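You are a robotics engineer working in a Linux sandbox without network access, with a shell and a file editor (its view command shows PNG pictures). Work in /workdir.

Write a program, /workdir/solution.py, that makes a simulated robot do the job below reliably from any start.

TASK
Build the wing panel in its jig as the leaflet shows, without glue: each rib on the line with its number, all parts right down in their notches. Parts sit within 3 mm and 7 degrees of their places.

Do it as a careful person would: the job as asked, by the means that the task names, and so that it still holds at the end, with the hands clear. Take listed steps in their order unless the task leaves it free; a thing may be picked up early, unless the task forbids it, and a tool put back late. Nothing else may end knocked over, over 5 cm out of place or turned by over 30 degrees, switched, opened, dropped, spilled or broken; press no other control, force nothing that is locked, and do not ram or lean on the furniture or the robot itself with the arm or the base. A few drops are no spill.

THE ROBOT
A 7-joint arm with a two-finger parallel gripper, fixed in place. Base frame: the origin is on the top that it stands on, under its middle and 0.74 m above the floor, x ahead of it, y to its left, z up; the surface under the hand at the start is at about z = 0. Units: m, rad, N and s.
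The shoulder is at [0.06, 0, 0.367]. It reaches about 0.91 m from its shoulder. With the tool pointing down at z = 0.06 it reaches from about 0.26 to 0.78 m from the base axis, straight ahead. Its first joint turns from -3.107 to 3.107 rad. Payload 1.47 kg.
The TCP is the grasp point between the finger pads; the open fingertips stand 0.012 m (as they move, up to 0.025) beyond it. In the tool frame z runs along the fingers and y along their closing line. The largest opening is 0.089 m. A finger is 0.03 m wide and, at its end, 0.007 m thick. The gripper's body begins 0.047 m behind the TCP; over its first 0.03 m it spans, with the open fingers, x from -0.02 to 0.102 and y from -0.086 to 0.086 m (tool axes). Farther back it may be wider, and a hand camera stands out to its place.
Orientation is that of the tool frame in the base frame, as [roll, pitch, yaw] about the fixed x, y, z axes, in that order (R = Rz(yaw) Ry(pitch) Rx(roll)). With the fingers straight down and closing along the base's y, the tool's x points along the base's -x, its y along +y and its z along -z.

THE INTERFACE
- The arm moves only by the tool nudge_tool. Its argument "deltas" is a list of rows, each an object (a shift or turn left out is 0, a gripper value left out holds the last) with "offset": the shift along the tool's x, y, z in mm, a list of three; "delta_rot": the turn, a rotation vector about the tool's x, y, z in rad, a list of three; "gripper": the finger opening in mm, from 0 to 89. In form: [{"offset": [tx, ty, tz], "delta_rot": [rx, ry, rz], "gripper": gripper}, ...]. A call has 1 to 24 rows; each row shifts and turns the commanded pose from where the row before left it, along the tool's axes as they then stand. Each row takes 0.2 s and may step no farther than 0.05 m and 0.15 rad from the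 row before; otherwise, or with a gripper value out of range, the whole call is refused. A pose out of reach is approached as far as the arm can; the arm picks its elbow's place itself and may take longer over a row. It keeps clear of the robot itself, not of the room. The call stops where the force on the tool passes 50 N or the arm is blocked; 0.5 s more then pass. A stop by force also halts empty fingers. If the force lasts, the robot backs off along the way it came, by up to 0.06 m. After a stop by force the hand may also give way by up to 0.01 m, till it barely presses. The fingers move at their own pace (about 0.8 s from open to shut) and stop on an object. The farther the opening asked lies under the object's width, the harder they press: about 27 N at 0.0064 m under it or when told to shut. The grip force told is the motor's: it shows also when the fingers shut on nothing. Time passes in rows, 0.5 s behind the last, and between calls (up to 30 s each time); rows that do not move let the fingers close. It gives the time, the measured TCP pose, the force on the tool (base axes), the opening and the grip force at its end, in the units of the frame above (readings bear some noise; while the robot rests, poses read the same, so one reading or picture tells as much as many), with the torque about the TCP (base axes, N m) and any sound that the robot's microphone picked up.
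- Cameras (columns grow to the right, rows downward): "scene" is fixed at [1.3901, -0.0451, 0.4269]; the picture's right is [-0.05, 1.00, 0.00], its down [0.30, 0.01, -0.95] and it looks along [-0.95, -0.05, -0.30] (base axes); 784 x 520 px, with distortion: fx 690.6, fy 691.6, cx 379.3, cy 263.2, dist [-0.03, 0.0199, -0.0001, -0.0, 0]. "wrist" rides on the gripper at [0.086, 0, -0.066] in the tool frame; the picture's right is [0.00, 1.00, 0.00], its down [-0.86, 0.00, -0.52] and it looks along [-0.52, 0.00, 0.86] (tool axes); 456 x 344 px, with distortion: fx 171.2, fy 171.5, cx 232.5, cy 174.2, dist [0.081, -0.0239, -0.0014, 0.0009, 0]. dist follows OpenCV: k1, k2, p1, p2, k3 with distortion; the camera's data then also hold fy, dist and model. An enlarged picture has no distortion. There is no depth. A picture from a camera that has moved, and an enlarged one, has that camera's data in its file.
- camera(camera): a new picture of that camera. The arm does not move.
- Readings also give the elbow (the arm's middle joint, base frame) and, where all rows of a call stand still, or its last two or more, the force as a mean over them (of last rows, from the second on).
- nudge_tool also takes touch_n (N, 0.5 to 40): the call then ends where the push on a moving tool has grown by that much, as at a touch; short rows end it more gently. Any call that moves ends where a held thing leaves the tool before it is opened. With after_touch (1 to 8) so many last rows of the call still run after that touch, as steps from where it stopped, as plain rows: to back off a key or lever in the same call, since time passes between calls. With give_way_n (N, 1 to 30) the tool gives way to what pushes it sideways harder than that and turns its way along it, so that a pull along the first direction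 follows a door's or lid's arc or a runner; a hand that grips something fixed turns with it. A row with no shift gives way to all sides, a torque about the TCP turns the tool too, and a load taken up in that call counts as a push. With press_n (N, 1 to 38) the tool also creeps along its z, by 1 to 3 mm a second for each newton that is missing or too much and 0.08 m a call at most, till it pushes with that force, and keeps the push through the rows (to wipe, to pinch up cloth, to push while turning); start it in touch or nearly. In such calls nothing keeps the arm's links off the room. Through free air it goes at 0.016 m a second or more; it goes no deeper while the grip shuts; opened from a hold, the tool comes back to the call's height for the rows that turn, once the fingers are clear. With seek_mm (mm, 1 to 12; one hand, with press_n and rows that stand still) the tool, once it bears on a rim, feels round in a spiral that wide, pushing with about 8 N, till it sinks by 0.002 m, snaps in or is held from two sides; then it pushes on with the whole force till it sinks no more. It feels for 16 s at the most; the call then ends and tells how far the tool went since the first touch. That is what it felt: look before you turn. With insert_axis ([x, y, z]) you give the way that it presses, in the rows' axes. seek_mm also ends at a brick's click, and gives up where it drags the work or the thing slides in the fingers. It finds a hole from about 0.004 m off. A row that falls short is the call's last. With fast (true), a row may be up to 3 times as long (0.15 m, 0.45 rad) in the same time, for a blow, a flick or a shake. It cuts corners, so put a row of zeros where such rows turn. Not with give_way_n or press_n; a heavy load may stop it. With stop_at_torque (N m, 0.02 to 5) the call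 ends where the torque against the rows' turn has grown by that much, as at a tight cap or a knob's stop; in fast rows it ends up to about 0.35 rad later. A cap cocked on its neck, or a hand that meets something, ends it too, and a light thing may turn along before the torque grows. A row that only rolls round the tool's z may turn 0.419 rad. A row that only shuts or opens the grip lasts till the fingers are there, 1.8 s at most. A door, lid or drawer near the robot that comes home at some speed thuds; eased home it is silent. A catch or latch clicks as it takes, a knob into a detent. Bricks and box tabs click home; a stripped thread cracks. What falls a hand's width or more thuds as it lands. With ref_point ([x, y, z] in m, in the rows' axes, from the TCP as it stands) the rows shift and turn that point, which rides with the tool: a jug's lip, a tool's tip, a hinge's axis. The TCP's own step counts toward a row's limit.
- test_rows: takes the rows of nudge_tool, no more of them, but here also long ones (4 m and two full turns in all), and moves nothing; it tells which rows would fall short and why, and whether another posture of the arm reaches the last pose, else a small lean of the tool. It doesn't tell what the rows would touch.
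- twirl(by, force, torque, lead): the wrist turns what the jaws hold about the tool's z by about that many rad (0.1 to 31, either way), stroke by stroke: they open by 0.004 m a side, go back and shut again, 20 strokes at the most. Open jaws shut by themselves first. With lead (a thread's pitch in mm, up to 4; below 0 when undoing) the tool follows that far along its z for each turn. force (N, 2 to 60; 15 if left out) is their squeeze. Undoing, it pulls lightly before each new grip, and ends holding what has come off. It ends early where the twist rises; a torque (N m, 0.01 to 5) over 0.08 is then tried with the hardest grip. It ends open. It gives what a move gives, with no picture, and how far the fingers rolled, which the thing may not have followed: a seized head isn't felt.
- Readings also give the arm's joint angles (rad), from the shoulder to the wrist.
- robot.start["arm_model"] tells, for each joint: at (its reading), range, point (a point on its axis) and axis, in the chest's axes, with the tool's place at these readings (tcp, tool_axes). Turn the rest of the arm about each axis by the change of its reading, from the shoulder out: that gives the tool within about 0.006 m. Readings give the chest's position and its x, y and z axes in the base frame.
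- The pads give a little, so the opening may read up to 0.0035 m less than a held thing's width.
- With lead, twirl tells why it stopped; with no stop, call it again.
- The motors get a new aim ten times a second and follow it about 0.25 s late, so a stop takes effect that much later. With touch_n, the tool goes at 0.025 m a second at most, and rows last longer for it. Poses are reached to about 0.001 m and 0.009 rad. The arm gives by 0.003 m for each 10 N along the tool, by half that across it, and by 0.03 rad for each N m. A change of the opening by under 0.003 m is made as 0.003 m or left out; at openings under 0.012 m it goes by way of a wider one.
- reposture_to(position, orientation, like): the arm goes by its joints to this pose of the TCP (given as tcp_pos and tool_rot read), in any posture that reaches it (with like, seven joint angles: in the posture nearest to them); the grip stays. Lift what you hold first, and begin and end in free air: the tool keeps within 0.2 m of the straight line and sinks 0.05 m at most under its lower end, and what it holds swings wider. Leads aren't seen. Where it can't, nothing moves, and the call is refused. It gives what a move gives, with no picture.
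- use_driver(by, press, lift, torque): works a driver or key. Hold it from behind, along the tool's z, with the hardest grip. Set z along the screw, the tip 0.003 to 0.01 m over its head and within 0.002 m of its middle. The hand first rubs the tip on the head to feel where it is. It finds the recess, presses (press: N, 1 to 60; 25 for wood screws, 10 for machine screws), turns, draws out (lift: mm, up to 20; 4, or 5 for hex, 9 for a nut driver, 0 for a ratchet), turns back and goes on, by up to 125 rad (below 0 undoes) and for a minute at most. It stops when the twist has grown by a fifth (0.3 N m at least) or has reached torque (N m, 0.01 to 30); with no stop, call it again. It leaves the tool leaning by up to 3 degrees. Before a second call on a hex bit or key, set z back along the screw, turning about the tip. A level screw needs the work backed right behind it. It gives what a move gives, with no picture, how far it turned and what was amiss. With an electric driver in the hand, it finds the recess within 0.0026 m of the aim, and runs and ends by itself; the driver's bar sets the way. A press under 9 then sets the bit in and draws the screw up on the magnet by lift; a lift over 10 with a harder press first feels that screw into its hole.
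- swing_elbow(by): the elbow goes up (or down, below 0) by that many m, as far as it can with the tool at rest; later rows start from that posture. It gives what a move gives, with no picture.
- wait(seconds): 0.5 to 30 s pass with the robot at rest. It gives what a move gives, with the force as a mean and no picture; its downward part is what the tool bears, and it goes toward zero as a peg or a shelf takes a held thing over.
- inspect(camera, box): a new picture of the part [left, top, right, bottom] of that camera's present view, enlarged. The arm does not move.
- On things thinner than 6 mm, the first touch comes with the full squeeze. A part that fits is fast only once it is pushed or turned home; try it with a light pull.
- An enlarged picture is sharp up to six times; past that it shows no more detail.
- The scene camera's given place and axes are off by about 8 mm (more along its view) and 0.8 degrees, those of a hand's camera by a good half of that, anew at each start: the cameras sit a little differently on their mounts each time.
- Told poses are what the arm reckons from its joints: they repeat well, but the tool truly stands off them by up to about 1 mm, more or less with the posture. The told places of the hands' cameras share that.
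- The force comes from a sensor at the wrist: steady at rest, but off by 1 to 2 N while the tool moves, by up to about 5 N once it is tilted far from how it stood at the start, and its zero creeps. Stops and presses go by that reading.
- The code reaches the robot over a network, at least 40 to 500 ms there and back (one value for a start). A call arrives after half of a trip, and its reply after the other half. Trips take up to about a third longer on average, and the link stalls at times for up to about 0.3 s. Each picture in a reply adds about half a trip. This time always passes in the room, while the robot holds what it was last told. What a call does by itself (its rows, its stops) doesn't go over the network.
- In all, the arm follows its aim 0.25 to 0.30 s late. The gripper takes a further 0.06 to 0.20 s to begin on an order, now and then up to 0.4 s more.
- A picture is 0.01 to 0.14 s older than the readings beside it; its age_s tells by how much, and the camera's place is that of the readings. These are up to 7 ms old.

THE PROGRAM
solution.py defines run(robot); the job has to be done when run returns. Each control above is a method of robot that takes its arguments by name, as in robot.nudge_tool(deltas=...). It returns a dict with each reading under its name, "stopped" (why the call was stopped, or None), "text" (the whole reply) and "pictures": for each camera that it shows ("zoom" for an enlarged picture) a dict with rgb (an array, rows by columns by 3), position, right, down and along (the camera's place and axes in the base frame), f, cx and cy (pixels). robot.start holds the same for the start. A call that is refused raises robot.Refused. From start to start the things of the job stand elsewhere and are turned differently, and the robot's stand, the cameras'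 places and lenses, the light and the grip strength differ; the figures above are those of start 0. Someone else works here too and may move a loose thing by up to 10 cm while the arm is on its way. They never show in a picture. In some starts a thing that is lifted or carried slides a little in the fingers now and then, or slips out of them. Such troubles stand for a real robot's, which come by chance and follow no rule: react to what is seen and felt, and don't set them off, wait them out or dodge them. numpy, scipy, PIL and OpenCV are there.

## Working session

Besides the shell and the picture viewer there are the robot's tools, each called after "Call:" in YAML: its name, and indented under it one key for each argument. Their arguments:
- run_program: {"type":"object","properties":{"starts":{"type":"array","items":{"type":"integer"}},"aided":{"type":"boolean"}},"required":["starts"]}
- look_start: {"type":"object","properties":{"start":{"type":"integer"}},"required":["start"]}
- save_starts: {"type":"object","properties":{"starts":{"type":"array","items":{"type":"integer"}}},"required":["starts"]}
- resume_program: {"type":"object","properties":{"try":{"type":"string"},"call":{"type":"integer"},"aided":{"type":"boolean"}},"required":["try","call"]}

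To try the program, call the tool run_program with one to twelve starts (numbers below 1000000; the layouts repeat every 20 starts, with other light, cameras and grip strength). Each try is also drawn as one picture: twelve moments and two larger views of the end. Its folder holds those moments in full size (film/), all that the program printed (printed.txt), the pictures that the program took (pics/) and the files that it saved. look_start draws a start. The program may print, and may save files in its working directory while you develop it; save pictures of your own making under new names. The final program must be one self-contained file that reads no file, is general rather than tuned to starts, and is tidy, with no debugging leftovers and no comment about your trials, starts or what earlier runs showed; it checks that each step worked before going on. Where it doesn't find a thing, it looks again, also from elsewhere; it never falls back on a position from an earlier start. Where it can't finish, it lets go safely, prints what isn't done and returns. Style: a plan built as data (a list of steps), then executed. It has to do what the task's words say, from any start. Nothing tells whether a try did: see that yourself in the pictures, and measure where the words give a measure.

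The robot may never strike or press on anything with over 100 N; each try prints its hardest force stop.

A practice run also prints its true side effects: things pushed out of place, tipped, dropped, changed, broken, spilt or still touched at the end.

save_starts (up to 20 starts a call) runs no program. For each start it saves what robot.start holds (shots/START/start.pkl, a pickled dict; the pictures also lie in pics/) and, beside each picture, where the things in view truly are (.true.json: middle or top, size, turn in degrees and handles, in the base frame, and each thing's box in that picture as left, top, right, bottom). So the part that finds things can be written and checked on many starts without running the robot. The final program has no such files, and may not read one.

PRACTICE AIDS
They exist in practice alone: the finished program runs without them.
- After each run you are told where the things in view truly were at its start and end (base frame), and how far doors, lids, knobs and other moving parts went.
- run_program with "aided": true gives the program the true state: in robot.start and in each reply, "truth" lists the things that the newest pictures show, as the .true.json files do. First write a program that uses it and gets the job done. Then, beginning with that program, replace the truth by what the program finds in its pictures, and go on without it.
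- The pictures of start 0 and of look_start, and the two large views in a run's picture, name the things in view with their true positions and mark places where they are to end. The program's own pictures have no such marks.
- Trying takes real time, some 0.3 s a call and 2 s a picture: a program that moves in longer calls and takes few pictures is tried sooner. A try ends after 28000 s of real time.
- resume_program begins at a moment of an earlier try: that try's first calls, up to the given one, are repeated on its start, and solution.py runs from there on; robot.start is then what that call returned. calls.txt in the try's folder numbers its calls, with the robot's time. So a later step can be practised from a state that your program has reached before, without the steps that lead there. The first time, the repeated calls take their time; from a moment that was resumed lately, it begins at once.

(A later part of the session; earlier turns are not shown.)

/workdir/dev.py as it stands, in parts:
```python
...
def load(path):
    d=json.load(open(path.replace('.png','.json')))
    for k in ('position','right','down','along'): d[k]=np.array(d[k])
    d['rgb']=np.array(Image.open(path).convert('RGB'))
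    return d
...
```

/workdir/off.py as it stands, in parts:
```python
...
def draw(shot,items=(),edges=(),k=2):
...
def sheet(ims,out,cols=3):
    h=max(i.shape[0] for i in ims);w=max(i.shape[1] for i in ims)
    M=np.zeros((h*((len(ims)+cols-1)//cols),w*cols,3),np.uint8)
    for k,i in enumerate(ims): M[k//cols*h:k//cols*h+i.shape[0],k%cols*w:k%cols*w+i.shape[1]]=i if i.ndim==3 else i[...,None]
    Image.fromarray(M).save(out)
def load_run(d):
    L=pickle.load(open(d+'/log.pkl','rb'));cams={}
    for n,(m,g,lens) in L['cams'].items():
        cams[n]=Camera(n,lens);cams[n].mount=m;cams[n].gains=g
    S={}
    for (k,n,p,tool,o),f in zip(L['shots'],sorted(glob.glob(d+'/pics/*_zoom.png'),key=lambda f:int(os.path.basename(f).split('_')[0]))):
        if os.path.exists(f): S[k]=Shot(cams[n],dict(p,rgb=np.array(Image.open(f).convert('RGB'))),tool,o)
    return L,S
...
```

Call:
run_program:
  starts: [3,4,1,5,6,8,9,10]
  aided: true

```text
start 3: the program ran to its end; ended at 472 s after 373 calls; force stops 0; side effects: none; picture: runs/013_start3/film.png
truly, at the start (base frame, m): leading edge middle [0.419, -0.196, 0.019], turned -21.0 degrees; trailing edge middle [0.577, -0.135, 0.018], turned 138.0 degrees; spruce spar middle [0.625, -0.081, 0.016], turned 138.0 degrees; spruce spar middle [0.601, -0.108, 0.016], turned 138.0 degrees; wing rib middle [0.664, -0.4, 0.019], turned 140.0 degrees; wing rib middle [0.348, 0.056, 0.019], turned 139.0 degrees; wing rib middle [0.694, -0.418, 0.019], turned 140.0 degrees; wing rib middle [0.618, -0.35, 0.019], turned 140.0 degrees; wing rib middle [0.303, 0.107, 0.019], turned 139.0 degrees; wing rib middle [0.648, -0.367, 0.019], turned 140.0 degrees; wing rib middle [0.383, 0.045, 0.019], turned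 139.0 degrees; wing rib middle [0.334, 0.091, 0.019], turned 139.0 degrees; rib holder middle [0.345, 0.078, 0.007], turned 139.0 degrees; stick rest middle [0.613, -0.095, 0.006], turned 138.0 degrees
truly, at the end (base frame, m): leading edge middle [0.512, -0.147, 0.019], turned 135.0 degrees; trailing edge middle [0.414, -0.243, 0.018], turned 127.0 degrees; spruce spar middle [0.482, -0.176, 0.033], turned 135.0 degrees; spruce spar middle [0.481, -0.177, 0.016], turned 135.0 degrees; wing rib middle [0.56, -0.306, 0.025], turned 135.0 degrees; wing rib middle [0.532, -0.274, 0.025], turned 135.0 degrees; wing rib middle [0.504, -0.242, 0.025], turned 135.0 degrees; wing rib middle [0.477, -0.211, 0.025], turned 135.0 degrees; wing rib middle [0.45, -0.179, 0.025], turned 135.0 degrees; wing rib middle [0.422, -0.147, 0.025], turned 135.0 degrees; wing rib middle [0.394, -0.115, 0.025], turned 135.0 degrees; wing rib middle [0.367, -0.084, 0.025], turned 135.0 degrees; leaflet middle [0.269, -0.391, 0.133], turned 125.0 degrees; stick rest middle [0.613, -0.095, 0.006], turned 138.0 degrees; rib holder middle [0.665, -0.376, 0.007], turned 139.0 degrees; rib holder middle [0.346, 0.078, 0.007], turned 138.0 degrees

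start 4: the program ran to its end; ended at 463 s after 353 calls; force stops 0; side effects: none; picture: runs/013_start4/film.png
truly, at the start (base frame, m): leading edge middle [0.638, -0.041, 0.016], turned -54.0 degrees; trailing edge middle [0.527, -0.086, 0.018], turned 132.0 degrees; spruce spar middle [0.58, -0.037, 0.016], turned 132.0 degrees; spruce spar middle [0.553, -0.062, 0.016], turned 132.0 degrees; wing rib middle [0.648, -0.413, 0.019], turned 134.0 degrees; wing rib middle [0.317, 0.065, 0.019], turned 145.0 degrees; wing rib middle [0.675, -0.434, 0.019], turned 134.0 degrees; wing rib middle [0.606, -0.359, 0.019], turned 134.0 degrees; wing rib middle [0.267, 0.112, 0.019], turned 145.0 degrees; wing rib middle [0.634, -0.379, 0.019], turned 134.0 degrees; wing rib middle [0.353, 0.058, 0.019], turned 145.0 degrees; wing rib middle [0.299, 0.099, 0.019], turned 145.0 degrees; rib holder middle [0.312, 0.088, 0.007], turned 145.0 degrees; stick rest middle [0.567, -0.05, 0.006], turned 132.0 degrees
truly, at the end (base frame, m): leading edge middle [0.511, -0.146, 0.019], turned 135.0 degrees; trailing edge middle [0.414, -0.243, 0.018], turned 127.0 degrees; spruce spar middle [0.481, -0.175, 0.033], turned 135.0 degrees; spruce spar middle [0.481, -0.176, 0.016], turned 135.0 degrees; wing rib middle [0.56, -0.305, 0.025], turned 135.0 degrees; wing rib middle [0.532, -0.274, 0.025], turned 135.0 degrees; wing rib middle [0.505, -0.242, 0.025], turned 135.0 degrees; wing rib middle [0.477, -0.21, 0.025], turned 135.0 degrees; wing rib middle [0.449, -0.178, 0.025], turned 135.0 degrees; wing rib middle [0.422, -0.147, 0.025], turned 135.0 degrees; wing rib middle [0.394, -0.115, 0.025], turned 135.0 degrees; wing rib middle [0.366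, -0.083, 0.025], turned 135.0 degrees; leaflet middle [0.249, -0.384, 0.133], turned 132.0 degrees; stick rest middle [0.567, -0.05, 0.006], turned 132.0 degrees; rib holder middle [0.649, -0.389, 0.007], turned 134.0 degrees; rib holder middle [0.313, 0.087, 0.007], turned 145.0 degrees

start 1: the program ran to its end; ended at 552 s after 340 calls; force stops 0; side effects: none; picture: runs/013_start1/film.png
truly, at the start (base frame, m): leading edge middle [0.586, 0.026, 0.019], turned 135.0 degrees; trailing edge middle [0.51, -0.051, 0.018], turned 135.0 degrees; spruce spar middle [0.56, 0.001, 0.016], turned 135.0 degrees; spruce spar middle [0.535, -0.025, 0.016], turned 135.0 degrees; wing rib middle [0.659, -0.343, 0.019], turned 134.0 degrees; wing rib middle [0.212, 0.026, 0.019], turned 105.0 degrees; wing rib middle [0.686, -0.363, 0.019], turned 134.0 degrees; wing rib middle [0.618, -0.288, 0.019], turned 134.0 degrees; wing rib middle [0.202, 0.094, 0.019], turned 105.0 degrees; wing rib middle [0.646, -0.308, 0.019], turned 134.0 degrees; wing rib middle [0.235, -0.003, 0.019], turned 105.0 degrees; wing rib middle [0.22, 0.063, 0.019], turned 105.0 degrees; stick rest middle [0.548, -0.012, 0.006], turned 135.0 degrees; rib holder middle [0.222, 0.046, 0.007], turned 105.0 degrees
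truly, at the end (base frame, m): leading edge middle [0.476, -0.111, 0.019], turned 135.0 degrees; trailing edge middle [0.378, -0.208, 0.018], turned 127.0 degrees; spruce spar middle [0.56, 0.001, 0.016], turned 135.0 degrees; spruce spar middle [0.445, -0.141, 0.016], turned 135.0 degrees; wing rib middle [0.524, -0.27, 0.025], turned 135.0 degrees; wing rib middle [0.496, -0.238, 0.025], turned 135.0 degrees; wing rib middle [0.468, -0.207, 0.025], turned 135.0 degrees; wing rib middle [0.441, -0.175, 0.025], turned 135.0 degrees; wing rib middle [0.413, -0.144, 0.025], turned 135.0 degrees; wing rib middle [0.386, -0.112, 0.025], turned 135.0 degrees; wing rib middle [0.358, -0.08, 0.025], turned 135.0 degrees; wing rib middle [0.264, 0.011, 0.015], turned -165.0 degrees; rib holder middle [0.221, 0.049, 0.007], turned 105.0 degrees; stick rest middle [0.548, -0.012, 0.006], turned 135.0 degrees; leaflet middle [0.225, -0.338, 0.133], turned 133.0 degrees
rib 8 stopped in row 6: the held thing left the tool; the commanded pose is now the measured one
rib 8 the rib 8 lies on its side
rib 8 the rib 8 lies on its side

start 5: the program ran to its end; ended at 429 s after 379 calls; force stops 0; side effects: none; picture: runs/013_start5/film.png
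truly, at the start (base frame, m): leading edge middle [0.576, 0.027, 0.019], turned 133.0 degrees; trailing edge middle [0.497, -0.047, 0.018], turned 133.0 degrees; spruce spar middle [0.55, 0.002, 0.016], turned 133.0 degrees; spruce spar middle [0.524, -0.022, 0.016], turned 133.0 degrees; wing rib middle [0.641, -0.348, 0.019], turned 135.0 degrees; wing rib middle [0.303, 0.118, 0.019], turned 111.0 degrees; wing rib middle [0.669, -0.368, 0.019], turned 135.0 degrees; wing rib middle [0.599, -0.294, 0.019], turned 135.0 degrees; wing rib middle [0.288, 0.185, 0.019], turned 111.0 degrees; wing rib middle [0.628, -0.314, 0.019], turned 135.0 degrees; wing rib middle [0.329, 0.092, 0.019], turned 111.0 degrees; wing rib middle [0.308, 0.157, 0.019], turned 111.0 degrees; leaflet middle [0.225, -0.371, 0.133], turned 136.0 degrees; stick rest middle [0.537, -0.01, 0.006], turned 133.0 degrees; rib holder middle [0.642, -0.323, 0.007], turned 135.0 degrees
truly, at the end (base frame, m): leading edge middle [0.475, -0.111, 0.019], turned 135.0 degrees; trailing edge middle [0.379, -0.208, 0.018], turned 127.0 degrees; spruce spar middle [0.445, -0.14, 0.033], turned 135.0 degrees; spruce spar middle [0.446, -0.141, 0.016], turned 135.0 degrees; wing rib middle [0.525, -0.27, 0.025], turned 135.0 degrees; wing rib middle [0.497, -0.238, 0.025], turned 135.0 degrees; wing rib middle [0.469, -0.207, 0.025], turned 135.0 degrees; wing rib middle [0.441, -0.175, 0.025], turned 135.0 degrees; wing rib middle [0.414, -0.143, 0.025], turned 135.0 degrees; wing rib middle [0.386, -0.111, 0.025], turned 135.0 degrees; wing rib middle [0.358, -0.079, 0.025], turned 135.0 degrees; wing rib middle [0.331, -0.048, 0.025], turned 135.0 degrees; leaflet middle [0.225, -0.371, 0.133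], turned 136.0 degrees; stick rest middle [0.537, -0.01, 0.006], turned 133.0 degrees; rib holder middle [0.64, -0.322, 0.007], turned 135.0 degrees; rib holder middle [0.311, 0.143, 0.007], turned 111.0 degrees

start 6: the program ran to its end; ended at 577 s after 364 calls; force stops 0; side effects: none; picture: runs/013_start6/film.png
truly, at the start (base frame, m): leading edge middle [0.554, -0.035, 0.019], turned 133.0 degrees; trailing edge middle [0.475, -0.108, 0.018], turned 133.0 degrees; spruce spar middle [0.528, -0.059, 0.016], turned 133.0 degrees; spruce spar middle [0.502, -0.084, 0.016], turned 133.0 degrees; wing rib middle [0.602, -0.386, 0.019], turned 135.0 degrees; wing rib middle [0.226, 0.002, 0.019], turned 133.0 degrees; wing rib middle [0.631, -0.406, 0.019], turned 135.0 degrees; wing rib middle [0.561, -0.331, 0.019], turned 135.0 degrees; wing rib middle [0.187, 0.058, 0.019], turned 133.0 degrees; wing rib middle [0.589, -0.351, 0.019], turned 135.0 degrees; wing rib middle [0.26, -0.013, 0.019], turned 133.0 degrees; wing rib middle [0.216, 0.039, 0.019], turned 133.0 degrees; stick rest middle [0.515, -0.072, 0.006], turned 133.0 degrees; rib holder middle [0.226, 0.025, 0.007], turned 133.0 degrees
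truly, at the end (base frame, m): leading edge middle [0.441, -0.147, 0.019], turned 135.0 degrees; trailing edge middle [0.344, -0.244, 0.018], turned 127.0 degrees; spruce spar middle [0.41, -0.177, 0.033], turned 135.0 degrees; spruce spar middle [0.41, -0.177, 0.016], turned 135.0 degrees; wing rib middle [0.489, -0.307, 0.025], turned 135.0 degrees; wing rib middle [0.461, -0.275, 0.025], turned 135.0 degrees; wing rib middle [0.434, -0.243, 0.025], turned 135.0 degrees; wing rib middle [0.406, -0.211, 0.025], turned 135.0 degrees; wing rib middle [0.379, -0.179, 0.025], turned 135.0 degrees; wing rib middle [0.351, -0.148, 0.025], turned 135.0 degrees; wing rib middle [0.324, -0.116, 0.025], turned 135.0 degrees; wing rib middle [0.296, -0.084, 0.025], turned 135.0 degrees; leaflet middle [0.23, -0.407, 0.133], turned 134.0 degrees; stick rest middle [0.515, -0.072, 0.006], turned 133.0 degrees; rib holder middle [0.604, -0.362, 0.007], turned 134.0 degrees; rib holder middle [0.227, 0.023, 0.007], turned 133.0 degrees

start 8: the program ran to its end; ended at 451 s after 363 calls; force stops 0; side effects: none; picture: runs/013_start8/film.png
truly, at the start (base frame, m): leading edge middle [0.631, -0.041, 0.019], turned 135.0 degrees; trailing edge middle [0.555, -0.117, 0.018], turned 135.0 degrees; spruce spar middle [0.606, -0.066, 0.016], turned 135.0 degrees; spruce spar middle [0.58, -0.092, 0.016], turned 135.0 degrees; wing rib middle [0.678, -0.388, 0.019], turned 136.0 degrees; wing rib middle [0.244, -0.025, 0.019], turned 131.0 degrees; wing rib middle [0.707, -0.408, 0.019], turned 136.0 degrees; wing rib middle [0.635, -0.334, 0.019], turned 136.0 degrees; wing rib middle [0.206, 0.032, 0.019], turned 131.0 degrees; wing rib middle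 [0.664, -0.354, 0.019], turned 136.0 degrees; wing rib middle [0.277, -0.042, 0.019], turned 131.0 degrees; wing rib middle [0.235, 0.012, 0.019], turned 131.0 degrees; stick rest middle [0.593, -0.079, 0.006], turned 135.0 degrees; rib holder middle [0.244, -0.003, 0.007], turned 131.0 degrees; leaflet middle [0.302, -0.36, 0.133], turned 134.0 degrees
truly, at the end (base frame, m): leading edge middle [0.511, -0.146, 0.019], turned 135.0 degrees; trailing edge middle [0.414, -0.244, 0.018], turned 127.0 degrees; spruce spar middle [0.481, -0.177, 0.033], turned 135.0 degrees; spruce spar middle [0.481, -0.176, 0.016], turned 135.0 degrees; wing rib middle [0.56, -0.306, 0.025], turned 135.0 degrees; wing rib middle [0.532, -0.274, 0.025], turned 135.0 degrees; wing rib middle [0.504, -0.243, 0.025], turned 135.0 degrees; wing rib middle [0.477, -0.211, 0.025], turned 135.0 degrees; wing rib middle [0.449, -0.179, 0.025], turned 135.0 degrees; wing rib middle [0.421, -0.148, 0.025], turned 135.0 degrees; wing rib middle [0.393, -0.116, 0.025], turned 135.0 degrees; wing rib middle [0.366, -0.084, 0.025], turned 135.0 degrees; leaflet middle [0.302, -0.36, 0.133], turned 134.0 degrees; stick rest middle [0.593, -0.079, 0.006], turned 135.0 degrees; rib holder middle [0.245, -0.003, 0.007], turned 130.0 degrees; rib holder middle [0.682, -0.367, 0.007], turned 136.0 degrees

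start 9: the program ran to its end; ended at 252 s after 203 calls; force stops 0; side effects: none; picture: runs/013_start9/film.png
truly, at the start (base frame, m): leading edge middle [0.587, -0.045, 0.007], turned 133.0 degrees; trailing edge middle [0.454, -0.091, 0.018], turned 132.0 degrees; spruce spar middle [0.508, -0.043, 0.016], turned 132.0 degrees; spruce spar middle [0.481, -0.067, 0.016], turned 132.0 degrees; wing rib middle [0.541, -0.379, 0.019], turned 134.0 degrees; wing rib middle [0.27, 0.099, 0.019], turned 113.0 degrees; wing rib middle [0.569, -0.399, 0.019], turned 134.0 degrees; wing rib middle [0.5, -0.324, 0.019], turned 134.0 degrees; wing rib middle [0.251, 0.165, 0.019], turned 113.0 degrees; wing rib middle [0.528, -0.344, 0.019], turned 134.0 degrees; wing rib middle [0.296, 0.073, 0.019], turned 113.0 degrees; wing rib middle [0.273, 0.137, 0.019], turned 113.0 degrees; stick rest middle [0.494, -0.055, 0.006], turned 132.0 degrees; rib holder middle [0.542, -0.354, 0.007], turned 134.0 degrees; leaflet middle [0.202, -0.353, 0.133], turned 136.0 degrees; rib holder middle [0.277, 0.12, 0.007], turned 113.0 degrees
truly, at the end (base frame, m): leading edge middle [0.405, -0.111, 0.019], turned 135.0 degrees; trailing edge middle [0.308, -0.209, 0.018], turned 127.0 degrees; spruce spar middle [0.512, -0.04, 0.016], turned 133.0 degrees; spruce spar middle [0.375, -0.141, 0.016], turned 135.0 degrees; wing rib middle [0.454, -0.271, 0.025], turned 135.0 degrees; wing rib middle [0.269, 0.107, 0.015], turned -97.0 degrees; wing rib middle [0.57, -0.4, 0.019], turned 134.0 degrees; wing rib middle [0.501, -0.325, 0.019], turned 134.0 degrees; wing rib middle [0.251, 0.165, 0.019], turned 113.0 degrees; wing rib middle [0.529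, -0.345, 0.019], turned 134.0 degrees; wing rib middle [0.296, 0.073, 0.019], turned 113.0 degrees; wing rib middle [0.273, 0.137, 0.019], turned 113.0 degrees; rib holder middle [0.277, 0.12, 0.007], turned 113.0 degrees; stick rest middle [0.496, -0.054, 0.006], turned 132.0 degrees
rib 2 stopped in row 5: the held thing left the tool; the commanded pose is now the measured one
rib 2 the rib 2 lies on its side
rib 2 the rib 2 lies on its side

start 10: the program ran to its end; ended at 417 s after 360 calls; force stops 0; side effects: none; picture: runs/013_start10/film.png
truly, at the start (base frame, m): leading edge middle [0.625, -0.037, 0.019], turned 137.0 degrees; trailing edge middle [0.55, -0.116, 0.018], turned 137.0 degrees; spruce spar middle [0.6, -0.063, 0.016], turned 137.0 degrees; spruce spar middle [0.575, -0.09, 0.016], turned 137.0 degrees; wing rib middle [0.682, -0.389, 0.019], turned 135.0 degrees; wing rib middle [0.28, 0.042, 0.019], turned 132.0 degrees; wing rib middle [0.71, -0.409, 0.019], turned 135.0 degrees; wing rib middle [0.64, -0.334, 0.019], turned 135.0 degrees; wing rib middle [0.241, 0.099, 0.019], turned 132.0 degrees; wing rib middle [0.668, -0.354, 0.019], turned 135.0 degrees; wing rib middle [0.313, 0.027, 0.019], turned 132.0 degrees; wing rib middle [0.27, 0.079, 0.019], turned 132.0 degrees; stick rest middle [0.588, -0.077, 0.006], turned 137.0 degrees; leaflet middle [0.285, -0.38, 0.133], turned 128.0 degrees; rib holder middle [0.28, 0.065, 0.007], turned 132.0 degrees
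truly, at the end (base frame, m): leading edge middle [0.511, -0.146, 0.019], turned 135.0 degrees; trailing edge middle [0.414, -0.244, 0.018], turned 127.0 degrees; spruce spar middle [0.482, -0.177, 0.033], turned 135.0 degrees; spruce spar middle [0.481, -0.177, 0.016], turned 135.0 degrees; wing rib middle [0.559, -0.305, 0.025], turned 135.0 degrees; wing rib middle [0.532, -0.274, 0.025], turned 135.0 degrees; wing rib middle [0.504, -0.242, 0.025], turned 135.0 degrees; wing rib middle [0.476, -0.21, 0.025], turned 135.0 degrees; wing rib middle [0.448, -0.179, 0.025], turned 135.0 degrees; wing rib middle [0.42, -0.147, 0.025], turned 135.0 degrees; wing rib middle [0.392, -0.115, 0.025], turned 135.0 degrees; wing rib middle [0.365, -0.084, 0.025], turned 135.0 degrees; leaflet middle [0.285, -0.38, 0.133], turned 128.0 degrees; stick rest middle [0.588, -0.077, 0.006], turned 137.0 degrees; rib holder middle [0.682, -0.364, 0.007], turned 136.0 degrees; rib holder middle [0.277, 0.068, 0.007], turned 134.0 degrees
```

```bash
cd /workdir; for s in 1 9; do echo == $s; tail -22 runs/013_start$s/log.txt | cut -c1-200; done; grep -h -E "in hand" runs/013_start*/log.txt | python3 -c "
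import sys,re
for l in sys.stdin:
    v=[float(x) for x in re.findall(r'-?\d+\.\d*',l.split('[')[-1])]
    if max(abs(v[0]),abs(v[2]))>1.5 or abs(v[4])>10: print(l.strip())
"
```

```text
== 1
[309]   joints [-0.855, -0.314, 0.52, 2.887, 0.295, 0.543, -1.391]
[315]   refit rib 8 [0.91 0.96] [ 0.2  1.1  0.   6.1 -1.4 -2.5]
[315]   misfit 186.2
[315]   grasp [ 0.    0.   -0.45  0.  ]
[317]   hover 1.0 [-0.9 -0.3  0.   0.2 -0.  -2.9]
[319]   shut 0.004 [ 1.3 -1.   0.2 -2.9  4.  -0.5] [-0.1  0.1  0.1]
[320]   up 0.004 [ 0.2 -0.1 -0.1]
[321]     ~ nudge_tool stopped in row 6: the held thing left the tool; the commanded pose is now the measured one []
[321] TROUBLE stopped in row 6: the held thing left the tool; the commanded pose is now the measured one
[322] rib 8
[322]   joints [-0.517, -0.089, 0.55, 2.667, -0.321, 0.902, -0.501]
[334]        rib 8 10801 [0.788 0.85 ] [ 0.1   0.99 -0.  ] 34
[334]        rib 8 8386 [0.388 0.315] [-0.11 -0.99  0.01] -146
[334]        rib 8 7335 [0.268 0.312] [-0.05 -1.    0.  ] 32
[334]   identify [0.263 0.016 0.018] rib 8 0.79
[334]   misfit 113.4
[334] TROUBLE the rib 8 lies on its side
[335] rib 8
[335]   joints [-0.15, -0.384, 0.061, 2.978, 0.044, 0.55, -0.909]
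[339]   refit rib 8 [0.81 0.85] [ 0.1  0.5  0.2 -0.2 -0.9  2.8]
[339]   misfit 113.3
[339] TROUBLE the rib 8 lies on its side
== 9
[171] rib 2
[171]   joints [-0.297, 0.293, -0.375, 2.222, 0.175, 0.654, -1.587]
[177]   refit rib 2 [0.93 0.84] [-0.2  0.2 -0.7 -0.1  1.7  0. ]
[177]   misfit 400.1
[177]   grasp [ 0.    0.   -0.15  0.  ]
[179]   hover 1.0 [-0.   0.2  0.  -0.1  0.1 -0.5]
[181]   shut 0.0042 [ 0.  -0.6  0.1  1.6 -5.5  0.5] [0.  0.5 0.4]
[182]     ~ nudge_tool stopped in row 5: the held thing left the tool; the commanded pose is now the measured one []
[182] TROUBLE stopped in row 5: the held thing left the tool; the commanded pose is now the measured one
[183] rib 2
[183]   joints [0.037, -0.367, 0.452, 2.899, 0.239, 0.744, -0.14]
[195]        rib 2 9452 [0.834 0.866] [ 0. -1.  0.] 32
[195]        rib 2 7431 [0.359 0.379] [-0.  1.  0.] 37
[195]        rib 2 7196 [0.319 0.323] [-0.02  1.    0.03] -148
[195]   identify [0.27  0.104 0.018] rib 2 0.83
[195]   misfit 396.5
[195] TROUBLE the rib 2 lies on its side
[196] rib 2
[196]   joints [0.117, -0.433, 0.365, 2.96, 0.271, 0.607, -0.562]
[202]   refit rib 2 [0.74 0.94] [ 0.   0.1 -0.2  2.5  0.   0.9]
[202]   misfit 396.3
[202] TROUBLE the rib 2 lies on its side
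[254]   in hand [0.35 0.49 0.71] [0.88 0.73] [ 0.  -0.2 -3.8 -0.2 22.5 -1.9]
[276]   in hand [0.4  0.88 0.86] [0.95 0.89] [ 1.1 -0.4 -3.6  0.7 24.6 -0.7]
[143]   in hand [0.93 0.93 0.93] [0.98 0.92] [-0.7 -0.4 -0.5  0.7 16.8  3.6]
[100]   in hand [0.97 0.97 0.97] [0.92 0.97] [ 1.6  0.6 -0.9 -0.3 -2.  -0.5]
```

View /workdir/runs/013_start9/film.png

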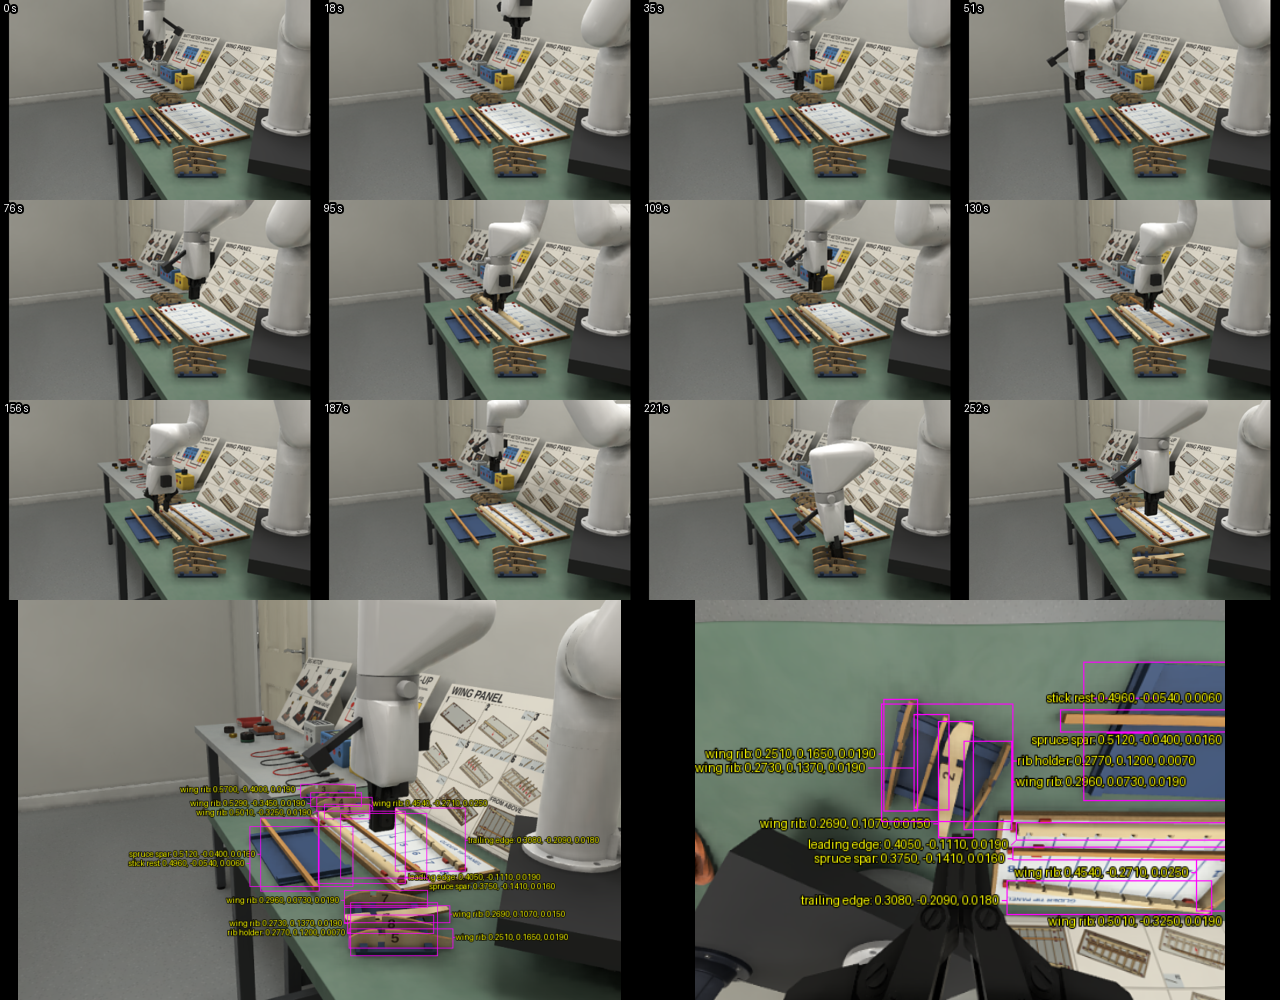

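```bash
cd /workdir && python3 -c "
import pickle
s=pickle.load(open('shots/0/start.pkl','rb'));print(s['arm_model'])
from off import *
ims=[]
for d,ks in (('runs/013_start9',(200,202)),('runs/013_start1',(337,339))):
    L,S=load_run(d)
    ims+=[draw(S[k],k=1) for k in ks]
    for k in ks[-1:]: print([t for t in L['truth'][k] if t.get('tilt',0)>5])
sheet(ims,'tmp/a.png',2)
"; cat body.py | head -30
```

```text
{'at': [-0.84858, -0.45117, 0.08343, 2.51502, 0.04136, 1.07704, 2.34886], 'range': [[-3.05433, 3.05433], [-2.02458, 2.05949], [-3.05433, 3.05433], [-0.05236, 3.15905], [-3.05433, 3.05433], [-1.65806, 3.10669], [-3.05433, 3.05433]], 'point': [[0.06, 0.0, 0.0], [0.06, 0.0, 0.0], [-0.0244, 0.0959, 0.2637], [0.01, 0.0634, 0.2865], [0.2496, -0.1754, 0.1923], [0.2496, -0.1754, 0.1923], [0.3029, -0.2295, 0.0952]], 'axis': [[0.0, 0.0, 1.0], [0.7503, 0.661, 0.0], [-0.2882, 0.3272, 0.8999], [0.6982, 0.715, -0.0363], [0.6177, -0.6273, -0.4743], [0.7125, 0.7016, 0.0], [-0.0002, 0.0003, -1.0]], 'slides': [False, False, False, False, False, False, False], 'tcp': [0.3028, -0.2294, -0.0546], 'tool_axes': [[-1.0, 0.0004, 0.0002], [0.0004, 1.0, 0.0003], [-0.0002, 0.0003, -1.0]]}
[{'name': 'wing rib', 'centre': [0.269, 0.107, 0.015], 'size': [0.004, 0.149, 0.025], 'yaw': -97.0, 'tilt': 90, 'foot_top_z': [0.013, 0.017]}]
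[{'name': 'wing rib', 'centre': [0.264, 0.011, 0.015], 'size': [0.004, 0.114, 0.025], 'yaw': -165.0, 'tilt': 88, 'foot_top_z': [0.006, 0.023]}]
def test(robot,a,way):
    rows=[];p,R=a.p,a.R
    for q,S in way:
        q=np.array(q)
        rows.append({'offset':list(R.T@(q-p)*1000),'delta_rot':list(Rot.from_matrix(R.T@S).as_rotvec())});p,R=q,S
    return robot.test_rows(deltas=rows)
def run(robot):
    a=Arm(robot)
    a.go(a.p+[0,0,.08])
    a.go([0.45,-0.12,0.3])
    a.go([0.45,-0.12,0.3],Rdown(np.radians(270)))
    r=a.go([0.45,-0.12,0.25],Rdown(np.radians(360+20)),grip=20)
    print(r['text'])
    first=True
    for xy,yaw in (((0.187,0.066),38),((0.202,0.094),15),((0.212,0.026),15),((0.222,-0.03),25),((0.237,0.121),67),((0.694,-0.418),50),((0.71,-0.41),45),((0.72,-0.44),45),((0.667,-0.06),-44),((0.667,-0.06),136),((0.3,-0.2),136),((0.3,-0.2),-44),((0.33,-0.1),45)):
        for tilt in (0,-0.3,0.3):
            R=Rdown(np.radians(yaw),tilt)
            r=test(robot,a,[([*xy,0.12],R),([*xy,0.04],R)])
            if first: print(r);first=False
            print(xy,yaw,tilt,r['text'].replace('\n',' | '))
    r=a.go([0.28,0.0,0.25],Rdown(np.radians(0)));print(r['text'])
    robot.inspect(camera='wrist',box=[0,0,456,344])
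    robot.camera(camera='scene')
    r=a.go([0.26,0.06,0.15],Rdown(np.radians(38)));print(r['text'])
    robot.inspect(camera='wrist',box=[0,0,456,344])
    robot.camera(camera='scene')
    robot.inspect(camera='scene',box=[200,60,500,260])
```

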